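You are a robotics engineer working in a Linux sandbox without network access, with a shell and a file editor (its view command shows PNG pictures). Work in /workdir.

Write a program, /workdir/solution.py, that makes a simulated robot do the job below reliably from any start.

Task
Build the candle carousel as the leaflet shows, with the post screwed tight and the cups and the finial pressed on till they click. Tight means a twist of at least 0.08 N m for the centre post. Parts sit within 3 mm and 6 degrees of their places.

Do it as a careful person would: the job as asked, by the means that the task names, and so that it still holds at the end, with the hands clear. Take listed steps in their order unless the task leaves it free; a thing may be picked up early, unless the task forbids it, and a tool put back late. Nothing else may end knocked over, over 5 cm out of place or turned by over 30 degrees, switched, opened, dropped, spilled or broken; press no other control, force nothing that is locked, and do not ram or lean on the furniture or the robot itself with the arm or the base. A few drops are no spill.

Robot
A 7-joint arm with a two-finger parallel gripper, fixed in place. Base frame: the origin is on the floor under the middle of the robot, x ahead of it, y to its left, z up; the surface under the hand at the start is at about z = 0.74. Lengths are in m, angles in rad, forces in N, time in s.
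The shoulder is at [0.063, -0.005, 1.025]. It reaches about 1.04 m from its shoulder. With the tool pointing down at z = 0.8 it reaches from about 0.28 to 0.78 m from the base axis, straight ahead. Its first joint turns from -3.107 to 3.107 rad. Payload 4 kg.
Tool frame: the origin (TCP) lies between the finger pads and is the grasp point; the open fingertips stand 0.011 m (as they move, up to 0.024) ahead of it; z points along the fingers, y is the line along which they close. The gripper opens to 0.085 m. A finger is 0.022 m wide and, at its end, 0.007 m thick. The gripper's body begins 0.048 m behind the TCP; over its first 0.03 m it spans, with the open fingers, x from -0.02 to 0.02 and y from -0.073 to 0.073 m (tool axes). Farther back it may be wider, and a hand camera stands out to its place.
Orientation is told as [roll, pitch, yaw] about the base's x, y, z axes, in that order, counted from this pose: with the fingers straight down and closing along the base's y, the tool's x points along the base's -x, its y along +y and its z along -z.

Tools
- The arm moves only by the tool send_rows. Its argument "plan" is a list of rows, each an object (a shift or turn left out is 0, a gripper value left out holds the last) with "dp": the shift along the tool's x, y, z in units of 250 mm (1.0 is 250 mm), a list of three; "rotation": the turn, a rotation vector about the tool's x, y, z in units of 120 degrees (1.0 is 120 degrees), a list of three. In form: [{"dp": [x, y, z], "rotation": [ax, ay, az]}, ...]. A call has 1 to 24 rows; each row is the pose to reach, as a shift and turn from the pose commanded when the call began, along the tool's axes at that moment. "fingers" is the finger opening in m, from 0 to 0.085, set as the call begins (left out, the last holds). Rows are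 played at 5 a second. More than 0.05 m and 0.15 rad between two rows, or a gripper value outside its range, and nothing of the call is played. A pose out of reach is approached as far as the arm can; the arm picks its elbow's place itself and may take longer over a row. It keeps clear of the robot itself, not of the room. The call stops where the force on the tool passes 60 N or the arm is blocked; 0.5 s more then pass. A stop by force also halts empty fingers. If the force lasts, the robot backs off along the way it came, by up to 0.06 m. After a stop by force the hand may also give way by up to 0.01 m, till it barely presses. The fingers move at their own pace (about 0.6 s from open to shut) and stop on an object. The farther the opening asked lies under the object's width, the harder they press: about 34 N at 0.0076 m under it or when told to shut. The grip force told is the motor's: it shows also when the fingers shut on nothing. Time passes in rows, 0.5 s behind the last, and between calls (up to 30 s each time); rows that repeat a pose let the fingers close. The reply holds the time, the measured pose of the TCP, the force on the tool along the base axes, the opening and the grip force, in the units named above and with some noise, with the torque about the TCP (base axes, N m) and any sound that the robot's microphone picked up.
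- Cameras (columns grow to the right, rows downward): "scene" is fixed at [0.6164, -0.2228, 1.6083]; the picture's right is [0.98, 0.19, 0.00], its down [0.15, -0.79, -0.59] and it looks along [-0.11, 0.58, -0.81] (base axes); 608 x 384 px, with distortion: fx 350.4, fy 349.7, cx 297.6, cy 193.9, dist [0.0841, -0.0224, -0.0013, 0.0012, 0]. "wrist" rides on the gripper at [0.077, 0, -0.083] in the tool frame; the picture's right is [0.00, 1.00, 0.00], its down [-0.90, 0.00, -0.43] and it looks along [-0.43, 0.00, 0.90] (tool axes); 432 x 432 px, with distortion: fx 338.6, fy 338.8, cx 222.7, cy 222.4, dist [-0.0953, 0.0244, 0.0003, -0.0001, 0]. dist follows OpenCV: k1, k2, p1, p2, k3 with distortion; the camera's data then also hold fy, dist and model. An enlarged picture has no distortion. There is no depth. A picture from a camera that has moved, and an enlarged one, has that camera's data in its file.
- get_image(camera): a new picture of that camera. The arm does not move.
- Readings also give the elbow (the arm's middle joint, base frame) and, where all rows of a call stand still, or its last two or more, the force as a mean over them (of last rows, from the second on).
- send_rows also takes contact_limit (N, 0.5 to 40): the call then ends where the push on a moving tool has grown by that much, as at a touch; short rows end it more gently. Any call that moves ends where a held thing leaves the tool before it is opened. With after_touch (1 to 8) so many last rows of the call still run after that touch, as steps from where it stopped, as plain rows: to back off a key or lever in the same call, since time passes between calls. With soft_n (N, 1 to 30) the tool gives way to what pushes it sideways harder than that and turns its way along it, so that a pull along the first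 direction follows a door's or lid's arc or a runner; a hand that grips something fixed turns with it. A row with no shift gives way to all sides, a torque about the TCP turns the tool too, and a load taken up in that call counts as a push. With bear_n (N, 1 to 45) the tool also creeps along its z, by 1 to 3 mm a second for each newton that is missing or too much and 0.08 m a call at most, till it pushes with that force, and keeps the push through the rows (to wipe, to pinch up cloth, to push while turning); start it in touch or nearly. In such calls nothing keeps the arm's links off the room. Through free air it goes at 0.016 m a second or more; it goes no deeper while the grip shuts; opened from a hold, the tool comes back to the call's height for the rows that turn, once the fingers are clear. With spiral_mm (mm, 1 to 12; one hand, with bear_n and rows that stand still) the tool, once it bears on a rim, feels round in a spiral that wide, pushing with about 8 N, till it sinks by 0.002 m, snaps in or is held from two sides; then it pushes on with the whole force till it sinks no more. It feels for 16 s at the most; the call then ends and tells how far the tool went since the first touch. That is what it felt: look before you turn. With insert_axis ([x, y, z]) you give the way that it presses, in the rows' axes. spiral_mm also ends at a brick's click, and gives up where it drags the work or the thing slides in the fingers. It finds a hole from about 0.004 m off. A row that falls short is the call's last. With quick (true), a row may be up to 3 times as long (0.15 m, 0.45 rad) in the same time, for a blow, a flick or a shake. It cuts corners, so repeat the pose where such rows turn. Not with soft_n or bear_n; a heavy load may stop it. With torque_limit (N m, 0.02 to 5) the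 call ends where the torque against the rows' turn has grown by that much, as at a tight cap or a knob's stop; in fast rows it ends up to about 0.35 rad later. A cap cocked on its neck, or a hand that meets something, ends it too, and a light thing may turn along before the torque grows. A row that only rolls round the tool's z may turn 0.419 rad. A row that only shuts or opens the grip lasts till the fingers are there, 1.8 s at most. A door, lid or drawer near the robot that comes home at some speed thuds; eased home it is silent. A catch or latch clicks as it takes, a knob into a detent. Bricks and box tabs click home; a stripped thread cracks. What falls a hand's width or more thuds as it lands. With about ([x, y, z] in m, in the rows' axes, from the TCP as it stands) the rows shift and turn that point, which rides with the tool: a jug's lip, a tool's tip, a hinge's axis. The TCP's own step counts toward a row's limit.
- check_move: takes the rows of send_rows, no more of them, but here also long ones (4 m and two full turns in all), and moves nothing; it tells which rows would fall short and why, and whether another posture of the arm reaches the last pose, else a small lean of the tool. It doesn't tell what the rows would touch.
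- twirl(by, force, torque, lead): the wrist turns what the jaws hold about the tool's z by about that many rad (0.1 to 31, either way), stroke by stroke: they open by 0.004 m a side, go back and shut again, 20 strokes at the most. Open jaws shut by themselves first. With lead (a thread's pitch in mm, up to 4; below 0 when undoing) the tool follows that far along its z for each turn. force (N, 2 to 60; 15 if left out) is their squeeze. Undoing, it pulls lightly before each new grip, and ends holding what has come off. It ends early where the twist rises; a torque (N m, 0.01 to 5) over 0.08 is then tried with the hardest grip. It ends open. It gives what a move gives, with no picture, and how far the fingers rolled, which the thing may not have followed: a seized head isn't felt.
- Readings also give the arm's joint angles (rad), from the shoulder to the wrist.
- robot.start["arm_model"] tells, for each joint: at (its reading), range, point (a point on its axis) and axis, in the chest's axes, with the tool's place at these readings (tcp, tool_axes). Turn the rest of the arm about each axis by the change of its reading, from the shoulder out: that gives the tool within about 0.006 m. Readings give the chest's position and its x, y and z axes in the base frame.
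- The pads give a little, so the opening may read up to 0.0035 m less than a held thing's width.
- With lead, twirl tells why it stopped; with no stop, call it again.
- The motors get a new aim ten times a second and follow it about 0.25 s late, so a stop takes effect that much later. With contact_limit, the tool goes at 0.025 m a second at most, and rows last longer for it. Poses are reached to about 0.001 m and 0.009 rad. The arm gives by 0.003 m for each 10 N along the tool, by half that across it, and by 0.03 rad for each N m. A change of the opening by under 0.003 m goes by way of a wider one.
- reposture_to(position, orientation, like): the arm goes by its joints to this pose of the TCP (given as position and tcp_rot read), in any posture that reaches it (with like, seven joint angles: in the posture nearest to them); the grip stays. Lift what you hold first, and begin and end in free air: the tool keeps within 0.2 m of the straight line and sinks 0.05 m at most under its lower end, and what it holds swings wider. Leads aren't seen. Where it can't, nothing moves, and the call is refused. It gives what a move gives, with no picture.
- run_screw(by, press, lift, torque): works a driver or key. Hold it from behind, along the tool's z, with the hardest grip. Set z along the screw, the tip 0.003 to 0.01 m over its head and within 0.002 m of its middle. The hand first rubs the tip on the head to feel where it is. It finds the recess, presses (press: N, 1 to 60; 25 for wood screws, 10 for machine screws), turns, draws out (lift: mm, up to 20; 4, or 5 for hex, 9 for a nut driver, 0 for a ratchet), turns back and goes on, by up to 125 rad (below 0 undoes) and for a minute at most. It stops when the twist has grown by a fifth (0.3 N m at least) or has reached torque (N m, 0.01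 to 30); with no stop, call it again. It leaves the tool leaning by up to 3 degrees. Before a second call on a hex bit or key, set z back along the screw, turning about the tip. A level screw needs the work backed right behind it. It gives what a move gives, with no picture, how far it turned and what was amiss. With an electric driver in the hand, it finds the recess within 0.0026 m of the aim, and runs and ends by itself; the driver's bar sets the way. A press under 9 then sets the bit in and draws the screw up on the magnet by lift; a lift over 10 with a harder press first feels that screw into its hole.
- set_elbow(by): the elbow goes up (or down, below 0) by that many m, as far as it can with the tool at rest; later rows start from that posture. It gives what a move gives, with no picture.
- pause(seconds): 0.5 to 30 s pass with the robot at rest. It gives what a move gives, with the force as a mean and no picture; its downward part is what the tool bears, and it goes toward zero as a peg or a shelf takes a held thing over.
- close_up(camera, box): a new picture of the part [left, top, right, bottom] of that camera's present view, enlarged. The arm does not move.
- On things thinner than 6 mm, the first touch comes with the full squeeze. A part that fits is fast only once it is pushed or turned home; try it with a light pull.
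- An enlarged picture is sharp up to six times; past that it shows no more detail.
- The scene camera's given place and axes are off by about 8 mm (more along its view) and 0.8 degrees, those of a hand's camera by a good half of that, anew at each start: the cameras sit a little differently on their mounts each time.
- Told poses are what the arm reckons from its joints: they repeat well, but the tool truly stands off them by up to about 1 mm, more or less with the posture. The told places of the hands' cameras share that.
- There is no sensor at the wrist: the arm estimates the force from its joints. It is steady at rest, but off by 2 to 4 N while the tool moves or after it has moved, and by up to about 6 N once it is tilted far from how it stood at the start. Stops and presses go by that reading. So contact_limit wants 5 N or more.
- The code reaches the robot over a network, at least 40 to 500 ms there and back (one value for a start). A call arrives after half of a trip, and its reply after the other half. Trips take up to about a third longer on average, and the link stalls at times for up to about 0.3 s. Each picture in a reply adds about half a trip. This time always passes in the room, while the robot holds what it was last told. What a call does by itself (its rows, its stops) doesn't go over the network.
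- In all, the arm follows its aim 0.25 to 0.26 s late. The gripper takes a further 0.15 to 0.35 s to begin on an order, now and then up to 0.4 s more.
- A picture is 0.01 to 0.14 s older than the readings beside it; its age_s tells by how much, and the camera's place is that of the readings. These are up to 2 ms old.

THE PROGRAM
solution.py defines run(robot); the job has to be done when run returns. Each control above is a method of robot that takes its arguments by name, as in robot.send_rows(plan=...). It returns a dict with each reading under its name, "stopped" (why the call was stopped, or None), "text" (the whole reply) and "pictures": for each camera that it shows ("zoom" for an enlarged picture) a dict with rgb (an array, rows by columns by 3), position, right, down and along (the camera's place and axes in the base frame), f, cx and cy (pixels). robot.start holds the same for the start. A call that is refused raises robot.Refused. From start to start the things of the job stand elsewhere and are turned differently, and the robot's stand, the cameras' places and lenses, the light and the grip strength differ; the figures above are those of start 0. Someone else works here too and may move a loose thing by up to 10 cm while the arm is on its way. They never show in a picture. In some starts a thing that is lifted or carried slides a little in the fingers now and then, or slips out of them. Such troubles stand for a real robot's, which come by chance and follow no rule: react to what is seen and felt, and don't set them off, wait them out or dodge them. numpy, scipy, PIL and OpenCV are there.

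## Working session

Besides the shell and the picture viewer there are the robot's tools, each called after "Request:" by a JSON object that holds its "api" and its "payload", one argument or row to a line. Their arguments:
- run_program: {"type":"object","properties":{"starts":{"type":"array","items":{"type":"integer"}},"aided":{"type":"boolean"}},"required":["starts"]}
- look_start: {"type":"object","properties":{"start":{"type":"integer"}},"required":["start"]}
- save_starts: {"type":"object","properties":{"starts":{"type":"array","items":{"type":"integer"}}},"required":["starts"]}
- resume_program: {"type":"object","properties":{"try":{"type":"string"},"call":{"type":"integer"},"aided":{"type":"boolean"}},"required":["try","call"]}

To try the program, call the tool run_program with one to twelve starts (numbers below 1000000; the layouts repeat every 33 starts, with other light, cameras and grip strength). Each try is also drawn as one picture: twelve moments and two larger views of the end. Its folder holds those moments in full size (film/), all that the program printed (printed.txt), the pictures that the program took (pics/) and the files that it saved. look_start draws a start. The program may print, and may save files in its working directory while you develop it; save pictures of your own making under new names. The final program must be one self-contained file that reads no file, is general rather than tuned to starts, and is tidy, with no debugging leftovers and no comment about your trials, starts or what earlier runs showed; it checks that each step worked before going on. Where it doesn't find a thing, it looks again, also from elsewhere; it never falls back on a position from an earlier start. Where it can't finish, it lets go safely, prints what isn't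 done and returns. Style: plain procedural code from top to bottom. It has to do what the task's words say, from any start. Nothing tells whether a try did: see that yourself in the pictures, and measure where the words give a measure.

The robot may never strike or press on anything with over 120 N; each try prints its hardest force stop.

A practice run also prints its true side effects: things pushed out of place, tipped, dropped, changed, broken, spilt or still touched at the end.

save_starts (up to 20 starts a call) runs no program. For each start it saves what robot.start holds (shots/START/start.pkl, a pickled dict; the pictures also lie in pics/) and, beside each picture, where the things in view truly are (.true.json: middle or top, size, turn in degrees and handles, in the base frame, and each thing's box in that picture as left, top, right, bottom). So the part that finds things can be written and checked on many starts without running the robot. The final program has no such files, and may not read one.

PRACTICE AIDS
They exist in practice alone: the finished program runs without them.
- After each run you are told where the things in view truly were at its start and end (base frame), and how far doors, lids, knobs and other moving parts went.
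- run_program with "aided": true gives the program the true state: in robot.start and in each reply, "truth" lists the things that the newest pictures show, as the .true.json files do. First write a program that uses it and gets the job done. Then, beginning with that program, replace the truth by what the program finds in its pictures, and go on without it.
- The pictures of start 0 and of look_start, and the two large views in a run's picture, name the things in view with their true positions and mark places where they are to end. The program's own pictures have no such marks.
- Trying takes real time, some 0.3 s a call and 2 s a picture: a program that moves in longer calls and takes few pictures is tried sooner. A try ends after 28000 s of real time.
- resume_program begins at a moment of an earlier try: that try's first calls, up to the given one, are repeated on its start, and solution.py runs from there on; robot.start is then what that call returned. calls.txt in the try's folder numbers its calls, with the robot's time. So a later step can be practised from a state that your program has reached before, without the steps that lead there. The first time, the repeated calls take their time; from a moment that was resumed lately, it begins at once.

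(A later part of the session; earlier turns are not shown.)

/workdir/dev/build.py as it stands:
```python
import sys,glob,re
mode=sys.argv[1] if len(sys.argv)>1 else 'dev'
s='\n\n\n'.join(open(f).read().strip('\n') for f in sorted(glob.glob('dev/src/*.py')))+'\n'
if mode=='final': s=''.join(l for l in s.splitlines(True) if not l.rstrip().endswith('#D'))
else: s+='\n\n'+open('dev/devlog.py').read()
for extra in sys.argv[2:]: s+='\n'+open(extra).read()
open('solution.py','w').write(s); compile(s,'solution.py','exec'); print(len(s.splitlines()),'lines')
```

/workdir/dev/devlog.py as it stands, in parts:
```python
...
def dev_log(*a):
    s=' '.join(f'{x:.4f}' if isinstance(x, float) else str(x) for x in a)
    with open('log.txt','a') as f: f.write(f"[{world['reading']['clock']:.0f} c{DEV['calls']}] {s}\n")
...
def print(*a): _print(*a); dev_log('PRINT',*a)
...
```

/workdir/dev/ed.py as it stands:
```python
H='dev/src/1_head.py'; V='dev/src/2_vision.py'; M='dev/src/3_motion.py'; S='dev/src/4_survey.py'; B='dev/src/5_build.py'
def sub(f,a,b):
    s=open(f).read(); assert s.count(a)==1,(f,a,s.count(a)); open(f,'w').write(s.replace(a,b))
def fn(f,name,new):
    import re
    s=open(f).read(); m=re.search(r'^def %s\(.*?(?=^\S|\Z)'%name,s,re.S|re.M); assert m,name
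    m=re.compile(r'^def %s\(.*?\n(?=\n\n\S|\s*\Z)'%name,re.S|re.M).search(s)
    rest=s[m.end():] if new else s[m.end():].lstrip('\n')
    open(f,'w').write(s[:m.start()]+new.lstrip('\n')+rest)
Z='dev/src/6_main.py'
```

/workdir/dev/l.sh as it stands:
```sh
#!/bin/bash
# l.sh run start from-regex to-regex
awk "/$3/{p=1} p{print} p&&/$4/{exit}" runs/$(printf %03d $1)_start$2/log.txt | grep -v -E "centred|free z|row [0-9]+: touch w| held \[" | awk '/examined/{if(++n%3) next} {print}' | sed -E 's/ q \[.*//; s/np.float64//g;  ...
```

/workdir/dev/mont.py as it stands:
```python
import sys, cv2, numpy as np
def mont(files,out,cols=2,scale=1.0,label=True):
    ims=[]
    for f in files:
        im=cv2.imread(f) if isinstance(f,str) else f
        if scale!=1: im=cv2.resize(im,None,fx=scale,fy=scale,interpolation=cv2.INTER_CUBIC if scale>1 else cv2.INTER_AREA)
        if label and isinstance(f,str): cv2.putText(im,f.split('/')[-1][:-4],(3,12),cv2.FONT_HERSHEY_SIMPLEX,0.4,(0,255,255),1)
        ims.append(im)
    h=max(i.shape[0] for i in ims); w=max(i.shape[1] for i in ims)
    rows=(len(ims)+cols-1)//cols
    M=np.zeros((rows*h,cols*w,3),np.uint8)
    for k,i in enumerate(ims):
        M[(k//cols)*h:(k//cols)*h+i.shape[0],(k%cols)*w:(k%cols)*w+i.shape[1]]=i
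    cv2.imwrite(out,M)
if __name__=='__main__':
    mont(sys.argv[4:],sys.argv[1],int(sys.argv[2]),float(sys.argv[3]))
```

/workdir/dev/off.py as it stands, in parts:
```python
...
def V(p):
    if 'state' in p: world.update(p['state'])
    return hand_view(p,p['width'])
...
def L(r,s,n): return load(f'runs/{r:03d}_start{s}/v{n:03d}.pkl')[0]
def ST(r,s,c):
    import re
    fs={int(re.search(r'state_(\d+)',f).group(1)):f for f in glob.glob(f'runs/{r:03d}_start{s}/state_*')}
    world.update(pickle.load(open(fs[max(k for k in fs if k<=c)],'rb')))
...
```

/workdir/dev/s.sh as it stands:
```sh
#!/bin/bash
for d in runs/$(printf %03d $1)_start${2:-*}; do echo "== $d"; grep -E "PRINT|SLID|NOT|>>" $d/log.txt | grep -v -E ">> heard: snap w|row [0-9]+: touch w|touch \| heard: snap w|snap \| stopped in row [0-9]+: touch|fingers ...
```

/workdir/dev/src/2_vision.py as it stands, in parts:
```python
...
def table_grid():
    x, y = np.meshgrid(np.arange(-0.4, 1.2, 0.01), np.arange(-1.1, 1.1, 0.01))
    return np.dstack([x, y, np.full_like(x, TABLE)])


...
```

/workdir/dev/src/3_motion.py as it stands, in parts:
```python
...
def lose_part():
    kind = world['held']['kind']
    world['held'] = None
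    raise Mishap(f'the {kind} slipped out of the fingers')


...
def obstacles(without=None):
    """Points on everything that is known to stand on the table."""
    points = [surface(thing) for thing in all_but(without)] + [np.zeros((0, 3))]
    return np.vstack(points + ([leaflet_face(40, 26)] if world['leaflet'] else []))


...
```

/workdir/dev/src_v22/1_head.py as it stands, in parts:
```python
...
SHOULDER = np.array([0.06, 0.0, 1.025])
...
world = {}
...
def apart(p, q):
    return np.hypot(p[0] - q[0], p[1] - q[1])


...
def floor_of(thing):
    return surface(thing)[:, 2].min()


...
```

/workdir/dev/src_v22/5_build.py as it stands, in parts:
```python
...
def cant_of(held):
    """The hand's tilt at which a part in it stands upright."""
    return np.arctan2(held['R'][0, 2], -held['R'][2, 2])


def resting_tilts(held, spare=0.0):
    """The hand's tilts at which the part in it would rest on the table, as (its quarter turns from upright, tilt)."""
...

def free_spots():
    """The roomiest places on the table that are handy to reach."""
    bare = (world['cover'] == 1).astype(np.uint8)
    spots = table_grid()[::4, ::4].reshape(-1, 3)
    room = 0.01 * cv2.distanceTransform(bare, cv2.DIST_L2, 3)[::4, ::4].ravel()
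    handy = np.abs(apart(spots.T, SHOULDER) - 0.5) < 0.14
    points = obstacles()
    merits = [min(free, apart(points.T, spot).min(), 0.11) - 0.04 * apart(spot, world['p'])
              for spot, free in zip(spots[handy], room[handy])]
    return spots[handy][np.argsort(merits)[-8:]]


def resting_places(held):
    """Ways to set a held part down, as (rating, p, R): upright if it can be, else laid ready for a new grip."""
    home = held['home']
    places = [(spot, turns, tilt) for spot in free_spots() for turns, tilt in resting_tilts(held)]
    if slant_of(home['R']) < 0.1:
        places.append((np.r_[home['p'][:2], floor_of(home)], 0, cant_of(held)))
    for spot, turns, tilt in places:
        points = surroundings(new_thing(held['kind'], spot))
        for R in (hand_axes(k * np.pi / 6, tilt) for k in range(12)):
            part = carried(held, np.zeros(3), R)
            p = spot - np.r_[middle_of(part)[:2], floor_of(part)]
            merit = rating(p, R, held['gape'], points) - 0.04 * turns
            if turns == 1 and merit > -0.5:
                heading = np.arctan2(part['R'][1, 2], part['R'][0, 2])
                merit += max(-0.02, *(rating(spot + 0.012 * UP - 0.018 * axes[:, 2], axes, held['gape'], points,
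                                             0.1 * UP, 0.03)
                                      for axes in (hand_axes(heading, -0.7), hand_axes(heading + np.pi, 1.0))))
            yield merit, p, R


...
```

Request:
{"api": "resume_program", "payload": {
  "try": "031_start107",
  "call": 185,
  "aided": true
}}

```text
start 107: the program ran to its end; ended at 1354 s after 372 calls; force stops 0; side effects: none; picture: runs/032_start107/film.png
truly, at the start (base frame, m): carousel foot middle [0.536, -0.016, 0.754], turned -109.0 degrees; tealight middle [0.468, 0.128, 0.749], turned 178.0 degrees; tealight middle [0.326, 0.11, 0.749], turned 56.0 degrees; tealight middle [0.406, 0.233, 0.749], turned -152.0 degrees; carousel fan middle [0.596, -0.444, 0.783], turned -80.0 degrees; hanging drop middle [0.448, -0.174, 0.777], turned -110.0 degrees; hanging drop middle [0.432, -0.216, 0.777], turned -110.0 degrees; hanging drop middle [0.416, -0.259, 0.778], turned -110.0 degrees; brass cup middle [0.332, -0.063, 0.752], turned -128.0 degrees; brass cup middle [0.653, 0.263, 0.752], turned 42.0 degrees; brass cup middle [0.604, 0.356, 0.752], turned -145.0 degrees; centre post middle [0.584, -0.289, 0.822], turned -80.0 degrees; flame finial middle [0.614, -0.193, 0.758], turned -175.0 degrees; leaflet middle [0.807, -0.004, 0.873], turned -92.0 degrees; drop block middle [0.432, -0.216, 0.757], turned -110.0 degrees
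truly, at the end (base frame, m): carousel foot middle [0.536, -0.016, 0.754], turned -109.0 degrees; tealight middle [0.494, -0.053, 0.781], turned -141.0 degrees; tealight middle [0.589, -0.034, 0.781], turned -150.0 degrees; tealight middle [0.526, 0.039, 0.781], turned -171.0 degrees; carousel fan middle [0.522, -0.011, 0.898], turned -109.0 degrees; hanging drop middle [0.552, -0.1, 0.87], turned -114.0 degrees; hanging drop middle [0.601, 0.04, 0.869], turned -85.0 degrees; hanging drop middle [0.454, 0.013, 0.87], turned 174.0 degrees; brass cup middle [0.589, -0.034, 0.768], turned -147.0 degrees; brass cup middle [0.525, 0.039, 0.768], turned 52.0 degrees; brass cup middle [0.494, -0.053, 0.768], turned -104.0 degrees; centre post middle [0.536, -0.016, 0.826], turned -76.0 degrees; flame finial middle [0.536, -0.016, 0.93], turned -177.0 degrees; leaflet middle [0.807, -0.004, 0.873], turned -92.0 degrees; drop block middle [0.432, -0.216, 0.757], turned -110.0 degrees
Trying again: the tealight cannot be taken
The carousel is built.
```

```bash
cd /workdir; bash dev/l.sh 32 107 'survey' 'STEP fan' | grep -v -E "ELBOW|out of reach|locked|adj| (fan|drop|finial) \[" | cut -c1-150 | head -90; for s in 105 106 107 111; do grep -B4 -E "left the tool|slipped" runs/031_start$s/log.txt | grep -E "left the tool|slipped|placing|held" | cut -c1-110; done
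```

```text
c18 survey -0.9505 0.7142 leaflet (array([ 0.71, -0.01, 0.74]), (0.0)) missing ['tealight', 'drop']
c32 survey -0.9505 0.7142 leaflet (array([ 0.71, -0.01, 0.74]), (0.0)) missing []
c32 tealight [253.8 56.6 759.9] slant 177.7 sc 0.98 m 1.00 |T d [2.4 0.6 1.9] tilt 180
c32 STEP tealight 2 cpu 12.5030
c38 v17 examined tealight [251.7 54.6 751.1] slant 150.8 sc 0.57 m 0.45 |T d [ 2.9 -5.2 -5.7] tilt 180 moved [2.08 2.01 8.74] 30.4deg
c38 grip -0.2048 roll -0.0561 tilt -0.5300 0.0380 False [0. 0. 0.04]
c41 v18 near tealight [253.2 54. 751.2] slant 151.6 sc 0.57 m 0.10 |T d [ 4.3 -5.7 -5.7] tilt 180 moved [ 1.27 -1.02 -0.06] 0.8deg
c48 v21 examined tealight [250.7 56.5 757.2] slant 179.4 sc 0.90 m 1.00 |T d [-0.4 0.4 -0.8] tilt 180 moved [ 2.14 0.22 -6.13] 29.0deg
c48 grip -0.1216 roll 0.0851 tilt -0.7000 0.0380 False [0. 0. 0.04]
c51 v22 near tealight [250.5 55.9 757.4] slant 179.7 sc 0.90 m 1.00 |T d [-0.6 -0.2 -0.6] tilt 180 moved [-0.6 0.24 -0.1 ] 0.3deg
c55 v23 gripped tealight [250.7 56.2 757.5] slant 179.6 sc 0.90 m 1.00 |T d [-0.3 0.1 -0.5] tilt 180 moved [ 0.37 -0.02 -0.12] 0.6deg
c57 v24 in hand tealight [251.1 56.4 797.4] slant 179.6 m 0.99 |T d [-0.8 0.4 -0.6] tilt 180 moved [0.38 0.15 0.07] 0.1deg
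c57 PRINT set down -0.0642 [0.36 0.27 0.77] -0.6995
c59 v25 in hand tealight [360.7 260.5 797.7] slant 179.9 m 1.00 |T d [-0.3 0.5 -0.3] tilt 180 moved [0.36 0.22 0.06] 0.1deg
c68 v28 examined tealight [360.4 260. 757.8] slant 179.8 sc 0.87 m 0.98 moved [-0.5 -0.35 0.15] 0.3deg
c68 grip -0.0105 roll -0.0686 tilt -0.7000 0.0380 False [0. 0. 0.04]
c71 v29 near tealight [360.8 259.8 757.7] slant 180.0 sc 0.87 m 1.00 moved [0.32 0.34 0.08] 0.3deg
c75 v30 gripped tealight [361. 259.6 757.6] slant 179.9 sc 0.87 m 0.99 |T d [-0.1 0.6 -0.4] tilt 180 moved [-0.01 0.27 0.07] 0.2deg
c77 v31 in hand tealight [360.8 259.5 796.8] slant 179.9 m 0.99 |T d [-0.2 -0.5 -0.2] tilt 180 moved [-0.17 0.11 -0.01] 0.1deg
c77 PRINT set down -0.0640 [0.41 0.22 0.77] -0.7020
c79 v32 in hand tealight [399.4 219.9 797.6] slant 179.7 m 1.00 |T d [-0.6 -0.1 -0.4] tilt 180 moved [-0.06 -0.5 0.03] 0.1deg
c88 v35 examined tealight [399.5 220.2 757.6] slant 179.8 sc 0.87 m 0.97 |T d [-0.6 0.2 -0.4] tilt 180 moved [0.17 0.28 0.16] 0.4deg
c88 grip -0.0115 roll 0.4594 tilt -0.7000 0.0380 False [0. 0. 0.04]
c91 v36 near tealight [399.5 222.4 757.6] slant 178.0 sc 0.87 m 0.76 |T d [-0.5 2.1 -0.4] tilt 180 moved [ 2.09 0.67 -0.01] 2.2deg
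c95 v37 gripped tealight [399.7 221.6 757.5] slant 179.9 sc 0.87 m 0.91 |T d [-1.3 1.7 -0.5] tilt 180 moved [-0.77 -0.04 0.1 ] 2.1deg
c97 v38 in hand tealight [400.5 219.5 797.5] slant 179.9 m 0.99 |T d [-0.5 0.5 -0.5] tilt 180 moved [-1.33 -0.06 0.59] 0.1deg
c97 PRINT set down -0.0644 [0.36 0.23 0.77] -0.7004
c99 v39 in hand tealight [359.8 218.4 797.9] slant 180.0 m 0.99 |T d [-0.1 -0.6 -0.1] tilt 180 moved [-1.74 0.11 0.06] 0.1deg
c108 v42 examined tealight [359.6 219.2 757.4] slant 179.9 sc 0.86 m 0.97 |T d [-0.4 0.2 -0.6] tilt 180 moved [1.15 0.36 0.42] 0.1deg
c108 grip -0.0115 roll -0.3443 tilt -0.7000 0.0380 False [0. 0. 0.04]
c111 v43 near tealight [359.6 219.2 757.5] slant 179.8 sc 0.86 m 0.99 |T d [-0.4 0.2 -0.5] tilt 180 moved [-0.03 0.03 -0.02] 0.1deg
c115 v44 gripped tealight [359.4 219.3 757.5] slant 179.8 sc 0.86 m 1.00 |T d [-0.6 0.3 -0.5] tilt 180 moved [-0.21 -0.03 -0.05] 0.0deg
c117 v45 in hand tealight [360.1 219.2 797.8] slant 179.9 m 1.00 |T d [ 0. 0.2 -0.2] tilt 180 moved [0.3 0.09 0.07] 0.1deg
c117 PRINT set down -0.0643 [0.41 0.18 0.77] -0.6990
c119 v46 in hand tealight [399.9 180.3 798.2] slant 179.7 m 0.99 |T d [-1.1 0.3 -0.8] tilt 180 moved [ 0.32 -0.01 -0.41] 0.1deg
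c128 v49 examined tealight [400.3 180.7 757.8] slant 179.9 sc 0.87 m 0.98 |T d [-0.8 -0.3 -0.2] tilt 180 moved [ 0.11 0.06 -0.05] 0.3deg
c128 grip -0.0105 roll -0.0105 tilt -0.7000 0.0380 False [0. 0. 0.04]
c131 v50 near tealight [400.3 180.9 757.7] slant 180.0 sc 0.87 m 1.00 |T d [-0.7 -0.1 -0.3] tilt 180 moved [ 0.17 -0.17 0.05] 0.1deg
c135 v51 gripped tealight [400.6 180.7 757.6] slant 180.0 sc 0.87 m 0.99 |T d [-0.4 -0.3 -0.4] tilt 180 moved [0.18 0.29 0.14] 0.0deg
c137 v52 in hand tealight [399.9 180.8 798.2] slant 179.9 m 1.00 |T d [-1.1 -0.2 -0.8] tilt 180 moved [-0.73 -0.28 0.08] 0.2deg
c137 PRINT set down -0.0640 [0.45 0.22 0.77] -0.7019
c139 v53 in hand tealight [439.1 219.5 797.7] slant 179.8 m 1.00 |T d [-0.9 0.5 -0.3] tilt 180 moved [-0.81 0. 0.16] 0.1deg
c148 v56 examined tealight [439.6 219.9 757.2] slant 179.9 sc 0.86 m 0.96 |T d [-0.4 -0.1 -0.8] tilt 180 moved [ 0.23 -0.45 0.7 ] 0.2deg
c148 grip -0.0129 roll -0.2610 tilt -0.7000 0.0380 False [0. 0. 0.04]
c151 v57 near tealight [439.2 219.6 757.3] slant 179.7 sc 0.86 m 1.00 |T d [-0.9 -0.4 -0.7] tilt 180 moved [-0.47 0.29 -0.1 ] 0.2deg
c155 v58 gripped tealight [438.6 219.5 757.5] slant 179.6 sc 0.86 m 1.00 |T d [-1.4 -0.6 -0.5] tilt 180 moved [-0.56 0.13 -0.21] 0.3deg
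c157 v59 in hand tealight [439.6 220.3 797.3] slant 179.7 m 0.99 |T d [-0.4 0.2 -0.7] tilt 180 moved [ 0.94 0.04 -0.11] 0.1deg
c157 PRINT set down -0.0112 [0.47 0.28 0.77] 0.8779
c160 v60 in hand tealight [475.4 268.4 799.3] slant 89.8 m 0.94 |T d [-0.1 0.6 -0.6] tilt 90 moved [-0.71 -0.28 -0.67] 0.2deg
c171 v63 examined tealight [477.5 269.2 758.1] slant 90.1 sc 0.78 m 0.84 |T d [-1. 0.4 -0.9] tilt 90 moved [-0.3 3.22 0.86] 1.1deg
c171 grip 0.0170 roll 2.5435 tilt 0.8300 0.0380 False [0. 0. 0.04]
c175 v64 near tealight [477.5 269. 758. ] slant 89.6 sc 0.78 m 0.81 |T d [-1. 0.2 -0.9] tilt 90 moved [-0.22 -0.09 0.05] 0.6deg
c179 v65 gripped tealight [477.2 269. 758.1] slant 90.1 sc 0.78 m 0.77 |T d [-0.3 0.2 -0.9] tilt 90 moved [ 0.16 -0.25 -0.12] 0.6deg
c181 v66 in hand tealight [477.2 268.8 798.3] slant 90.2 m 0.94 |T d [-0.4 -0. -0.7] tilt 90 moved [-0.27 0.03 -0.15] 0.3deg
c181 PRINT set down 0.0157 [0.43 0.23 0.77] -0.7381
c184 v67 in hand tealight [439.7 221.2 780.4] slant 0.6 m 0.99 |T d [-0.2 0.2 -0.6] tilt 1 moved [ 1.21 -0.09 -0.57] 0.4deg
c187 PRINT Trying again: the tealight cannot be taken
c192 v69 carousel foot [535.3 -16.3 740.5] slant 0.0 m 0.78 |T d [-0.7 -0.3 0.5] tilt 0 moved [-0.22 -0.06 -0.03] 0.0deg
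c193 v70 seated tealight [586.9 -31.7 772.7] slant 0.7 m 0.21 |T d [ 60.9 -70.8 0.7] tilt 0 moved [ 2.91 -0.49 -0.2 ] 0.7deg
c195 v71 seated tealight [586.7 -30.4 778.2] slant 2.0 m 0.30 |T d [ 60.5 -69.2 6.2] tilt 0 moved [ 4.21 -0.33 -5.78] 2.0deg
c198 v72 seated tealight [593. -34.7 779.7] slant 1.9 m 0.31 |T d [ 67.3 -73.6 7.7] tilt 0 moved [ 4.87 0. -7.24] 1.9deg
c200 v73 seated tealight [585.1 -40.2 785.1] slant 5.3 m 0.29 |T d [91. 12. 13.1] tilt 0 moved [ 6.5 0.59 -12.64] 5.3deg
c206 survey -0.9505 0.7142 leaflet (array([0.71, 0. , 0.74]), (-0.03490658503988659)) missing ['drop']
c206 tealight [439.3 221.8 740. ] slant 0.0 sc 0.79 m 1.00 |T d [-1.7 0.8 -0. ] tilt 0
c221 survey -0.9505 0.7142 leaflet (array([ 0.71, -0.01, 0.74]), (0.0)) missing []
c221 tealight [439.3 221.8 740. ] slant 0.0 sc 0.79 m 1.00 |T d [-1.7 0.8 -0. ] tilt 0
c221 STEP tealight 2 cpu 152.4758
c221 grip 0.0153 roll 0.4852 tilt 0.0000 0.0380 True [0. 0. 0.04]
c223 v84 wide tealight [439.6 221.2 739.8] slant 0.0 sc 0.93 m 1.00 |T d [-1.4 0.2 -0.2] tilt 0 moved [-0.32 0.54 0.15] 0.0deg
c223 grip 0.0153 roll 0.4856 tilt 0.0000 0.0380 True [0. 0. 0.04]
c225 v85 near tealight [439.9 221.3 739.9] slant 0.1 sc 0.93 m 1.00 |T d [-1.1 0.3 -0.1] tilt 0 moved [ 0.25 0.22 -0.01] 0.1deg
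c230 v86 gripped tealight [439.2 221.1 739.9] slant 0.2 sc 0.93 m 0.97 |T d [-0.7 0.2 -0.1] tilt 0 moved [-0.51 -0.51 -0.04] 0.2deg
c231 placing 0.0153 roll 0.4872 tilt 0.0020
c233 v87 in hand tealight [588.4 -34.4 819.3] slant 0.3 m 0.98 |T d [-0.6 0.5 0.3] tilt 0 moved [-0.09 -0.42 0.33] 0.1deg
c234 v88 seat cup [588.5 -34.1 756.3] slant 0.0 m 0.98 |T d [-0.5 -0.1 0.3] tilt 0 moved [ 0.44 -0.07 0.2 ] 0.0deg
c234 placing 0.0158 roll 0.4867 tilt 0.0020
c236 v89 in hand tealight [588.9 -33.9 789.4] slant 0.4 m 0.97 |T d [-1.1 0.1 -0.6] tilt 1 moved [ 0.06 -0.05 -0.54] 0.2deg
c237 v90 seat cup [588.6 -34.2 756.3] slant 0.0 m 0.94 |T d [-0.4 -0.2 0.3] tilt 0 moved [-0. 0.04 0.13] 0.0deg
c237 placing 0.0158 roll 0.4867 tilt 0.0020
c242 lowered: gap -0.6254 off [-0.13 0.22] F [0.7, -0.3, 4.1]
c245 v91 seated tealight [588.5 -34. 771.8] slant 0.2 sc 0.98 m 1.00 |T d [-0.4 -0. -0.2] tilt 0 moved [ 0.06 -0.15 0.71] 0.2deg
c245 STEP fan 0 cpu 154.8562
[267 c79]   held [ 0.53  0.26 30.72] [-0. -0. -1.]
[269 c80]   placing 0.0110 roll 1.3049 tilt -0.0011
[272 c81]   >> stopped in row 7: the held thing left the tool; the commanded pose is now the measured one w 0.
[272 c81] PRINT Trying again: the cup slipped out of the fingers
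[445 c168]   held [-0.19  0.22 31.33] [ 0. -0. -1.]
[448 c169]   >> stopped in row 4: the held thing left the tool; the commanded pose is now the measured one w 0
[448 c169] PRINT Trying again: the tealight slipped out of the fingers
[557 c229]   held [ 0.02  0.26 31.48] [ 0. -0. -1.]
[559 c230]   placing 0.0156 roll -0.5905 tilt 0.0032
[562 c231]   >> heard: thud | stopped in row 8: the held thing left the tool; the commanded pose is now the me
[562 c231] PRINT Trying again: the tealight slipped out of the fingers
[383 c177]   held [-3.42  0.09 32.82] [ 0.15 -0.   -0.99]
[384 c178]   placing 0.0150 roll 0.8803 tilt 0.1510
[388 c179]   >> heard: thud | stopped in row 13: the held thing left the tool; the commanded pose is now the m
[388 c179] PRINT Trying again: the tealight slipped out of the fingers
[629 c183]   held [-3.49 -0.07 32.76] [ 0.15  0.   -0.99]
[631 c184]   placing 0.0127 roll 2.2715 tilt 0.1521
[634 c185]   >> stopped in row 7: the held thing left the tool; the commanded pose is now the measured one w 0
[634 c185] PRINT Trying again: the tealight slipped out of the fingers
[364 c158]   held [-0.14  0.08 31.68] [ 0.01 -0.   -1.  ]
[367 c159]   >> stopped in row 4: the held thing left the tool; the commanded pose is now the measured one w 0
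[367 c159] PRINT Trying again: the tealight slipped out of the fingers
```

```bash
cd /workdir; for d in runs/0*; do [ -f $d/log.txt ] && ! grep -q FORCED $d/log.txt && grep -h -o -E "the [a-z]+ slipped out" $d/log.txt; done | sort | uniq -c; for d in runs/0[12]*_start* runs/031*; do [ -f $d/log.txt ] && ! grep -q FORCED $d/log.txt && grep -h -E "SLID" $d/log.txt | sed "s|^|${d#runs/} |"; done | cut -c1-110 | tail -50
```

```text
      7 the cup slipped out
      1 the finial slipped out
      8 the tealight slipped out
015_start10 [533 c229]   SLID [ 0.04  0.   77.12] [-0.03 -0.01 -1.  ]
015_start10 [569 c250]   SLID [-1.12  0.57 75.65] [-0.   -0.02 -1.  ]
015_start13 [59 c31]   SLID [ -0.28  -0.12 107.34] [-0. -0. -1.]
015_start13 [425 c195]   SLID [-0.92  0.03 29.85] [-0.03 -0.01 -1.  ]
015_start13 [456 c213]   SLID [ 0.2  -1.53 75.42] [-0.    0.03 -1.  ]
015_start13 [488 c235]   SLID [-0.81 -0.67 75.32] [-0.01  0.01 -1.  ]
015_start13 [517 c255]   SLID [-0.97  0.32 75.75] [-0.01 -0.01 -1.  ]
015_start18 [82 c50]   SLID [ -0.39   0.43 106.63] [-0.01 -0.   -1.  ]
015_start18 [293 c117]   SLID [-11.98   0.19  32.29] [ 0.46 -0.01 -0.89]
015_start18 [446 c225]   SLID [-0.77  0.11 29.17] [-0.02  0.   -1.  ]
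015_start18 [476 c245]   SLID [-0.82 -0.38 75.83] [-0.01  0.01 -1.  ]
015_start18 [507 c269]   SLID [-0.12 -1.99 75.05] [-0.01  0.04 -1.  ]
015_start18 [536 c293]   SLID [-0.33 -0.46 75.13] [-0.    0.01 -1.  ]
015_start6 [439 c205]   SLID [-1.3   0.   29.15] [-0.01 -0.01 -1.  ]
015_start6 [466 c223]   SLID [-1.24 -1.06 76.22] [ 0.    0.02 -1.  ]
015_start6 [498 c247]   SLID [-0.53 -0.1  75.29] [-0.01  0.   -1.  ]
015_start6 [524 c267]   SLID [-1.28 -0.09 75.28] [-0.  0. -1.]
016_start12 [78 c42]   SLID post [-2.17 -0.1   2.64] [-0.11  1.02  0.21]
016_start14 [373 c137]   SLID tealight [0.   0.26 2.03] [-0.07 -1.36 -0.11]
016_start17 [235 c60]   SLID cup [-0.    0.45  3.69] [-0.21  0.11  0.02]
016_start17 [450 c192]   SLID tealight [-0.   -0.05  4.65] [ 0.04 -0.01  0.01]
016_start19 [422 c214]   SLID fan [ 0.   -0.21  4.57] [0.39 1.21 2.4 ]
016_start4 [52 c30]   SLID post [-2.42  0.27  2.7 ] [-0.07  0.96  0.11]
016_start4 [460 c234]   SLID finial [-0.    0.39  0.52] [-1.25  2.08  3.13]
019_start37 [659 c42]   SLID tealight [-2.77  0.31  2.91] [0.04 1.57 0.04]
019_start37 [702 c62]   SLID tealight [-3.15  0.25  2.8 ] [-0.03  1.21  0.  ]
019_start37 [746 c82]   SLID tealight [-3.39  0.45  3.02] [-0.03  1.08 -0.01]
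019_start37 [793 c103]   SLID tealight [-3.16  0.59  2.65] [ 0.08  1.14 -0.02]
019_start37 [834 c123]   SLID tealight [-2.88  0.18  3.45] [-0.06  1.06  0.04]
019_start37 [903 c154]   SLID tealight [-3.02  0.3   3.35] [-0.01  0.89 -0.  ]
019_start37 [947 c174]   SLID tealight [-2.85  0.25  2.96] [-0.11  1.15 -0.07]
019_start37 [993 c196]   SLID tealight [-3.12  0.51  3.38] [-0.08  0.93  0.04]
019_start37 [1036 c216]   SLID tealight [ 0.   -0.14 -0.15] [-0.01  3.02  0.27]
019_start37 [1124 c254]   SLID tealight [-3.17  0.11  2.35] [-0.02  1.49  0.01]
019_start37 [1234 c294]   SLID tealight [-0.   -0.08 -0.31] [ 0.1   2.96 -1.73]
019_start37 [1277 c316]   SLID tealight [-3.41  0.45  3.49] [-0.05  0.66  0.08]
025_start42 [505 c223]   SLID finial [0.   0.11 0.67] [-0.74  2.43  2.8 ]
025_start43 [486 c220]   SLID finial [-2.17  0.09  2.13] [ 0.05  1.72 -0.15]
025_start46 [795 c341]   SLID tealight [ 0.   -0.19  3.35] [ 0.08 -0.29 -0.15]
025_start46 [890 c405]   SLID drop [-0.   -0.23 -0.42] [-3.28 -0.81 -1.76]
025_start48 [432 c202]   SLID fan [-0.    0.12  3.71] [-0.17  0.55  0.13]
025_start68 [510 c228]   SLID finial [-2.17 -0.08  2.16] [-0.53  1.79  1.76]
025_start71 [532 c232]   SLID finial [-2.06 -0.02  2.95] [-0.52  3.    1.66]
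028_start66 [613 c46]   SLID tealight [-0.   -0.01 11.92] [-0.77  0.3   0.48]
028_start66 [718 c91]   SLID tealight [-0.    0.43  0.07] [-0.01  1.92  2.78]
028_start66 [724 c94]   SLID tealight [ 0.   -0.14 -2.81] [ 0.18 -3.56  0.9 ]
028_start66 [843 c179]   SLID fan [-0.   -0.09  7.52] [-0.2  -0.05 -3.43]
029_start78 [1349 c67]   SLID drop [ 0.   -0.16 -3.09] [ 0.02  0.57 -0.05]
031_start106 [295 c112]   SLID cup [-0.   -0.05 -3.5 ] [ 0.06 -1.31  0.18]
031_start107 [495 c93]   SLID cup [0.   0.07 3.36] [-0.1   0.06  0.03]
```

```bash
cd /workdir; cat > tmp/e.py <<'E'
exec(open('dev/ed.py').read())
fn(B,'free_spots','''
def free_spots():
    """The roomiest places on the table, at several distances that are handy to reach."""
    bare = (world['cover'] == 1).astype(np.uint8)
    spots = table_grid()[::3, ::3].reshape(-1, 3)
    room = 0.01 * cv2.distanceTransform(bare, cv2.DIST_L2, 3)[::3, ::3].ravel()
    points = obstacles()
    for radius in (0.56, 0.5, 0.62, 0.43):
        handy = np.abs(apart(spots.T, SHOULDER) - radius) < 0.03
        merits = [min(free, apart(points.T, spot).min(), 0.11) - 0.04 * apart(spot, world['p'])
                  for spot, free in zip(spots[handy], room[handy])]
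        yield from ((spots[handy][k], merits[k]) for k in np.argsort(merits)[-2:])
''')
sub(B,'''    places = [(spot, turns, tilt) for spot in free_spots() for turns, tilt in resting_tilts(held)]
''','''    places = [(*place, *attitude) for place in free_spots() for attitude in resting_tilts(held)]
''')
sub(B,'''floor_of(home)], 0, cant_of(held)))
    for spot, turns, tilt in places:''','''floor_of(home)], 0.1, 0, cant_of(held)))
    for spot, room, turns, tilt in places:''')
sub(B,'''points) - 0.04 * turns
''','''points) - 0.04 * turns + 0.2 * (room - 0.1)
''')
sub(B,'"""The roomiest places on the table, at several distances that are handy to reach."""','"""The roomiest places on the table at several handy distances, as (place, room round it)."""')
E
python3 tmp/e.py; cat > tmp/a.py <<'E'
exec(open('dev/off.py').read())
for r,s,c,ns in ((32,107,40,(24,31,38,45,59,66)),):
  for n in ns:
    ST(r,s,c); V(L(r,s,n))
    m,p,R=max(resting_places(world['held']),key=lambda c:c[0]); print(n,round(m,4),p,round(apart(p,SHOULDER),2),round(np.arcsin(R[2,0]),2),[round(x[1],3) for x in free_spots()])
E
python3 tmp/a.py | sed 's/np.float64//g'
cat > dev/slip2.py <<'E'
# practice only: lets go of cups and tealights while they are carried
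SLIP_KINDS=['cup']*3+['tealight']*4
_play=play
def play(poses, **options):
    held=world['held']
    if held and held['kind'] in SLIP_KINDS and not options and 'beside' not in held['home']:
        rng=np.random.default_rng(int(world['reading']['clock']*1000))
        if len(poses)>5 and apart(poses[0][0],poses[-1][0])>0.08:
            SLIP_KINDS.remove(held['kind'])
            k=int(rng.integers(1,len(poses)-2))
            _play(poses[:k]); world['held']=None
            dev_log('PRINT FORCED SLIP',held['kind'],k,len(poses))
            _play(poses[k:k+4],fingers=held['width']+0.012)
            world['held']=held; lose_part()
    return _play(poses, **options)
ORDER=ORDER[:3]
def inspect(): pass
E
python3 dev/build.py dev dev/slip2.py; cp -r dev/src dev/src_v23
```

```text
24 -0.0116 [0.5086 0.1752 0.7664] 0.48 0.87 [(0.097), (0.097), (0.099), (0.099), (0.094), (0.094), (0.101), (0.102)]
31 -0.0102 [0.4548 0.3488 0.7665] 0.53 0.87 [(0.105), (0.105), (0.107), (0.107), (0.102), (0.102), (0.109), (0.109)]
38 -0.0086 [0.4787 0.2352 0.7678] 0.48 0.87 [(0.105), (0.105), (0.107), (0.107), (0.102), (0.102), (0.109), (0.109)]
45 -0.0093 [0.4549 0.3487 0.7669] 0.53 0.87 [(0.104), (0.104), (0.106), (0.106), (0.101), (0.101), (0.108), (0.109)]
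59 -0.0095 [0.4611 0.2653 0.7668] 0.48 0.88 [(0.106), (0.106), (0.108), (0.108), (0.103), (0.104), (0.109), (0.11)]
66 0.0175 [0.4951 0.2584 0.7659] 0.51 -0.74 [(0.108), (0.108), (0.109), (0.11), (0.105), (0.106), (0.108), (0.108)]
2039 lines
```

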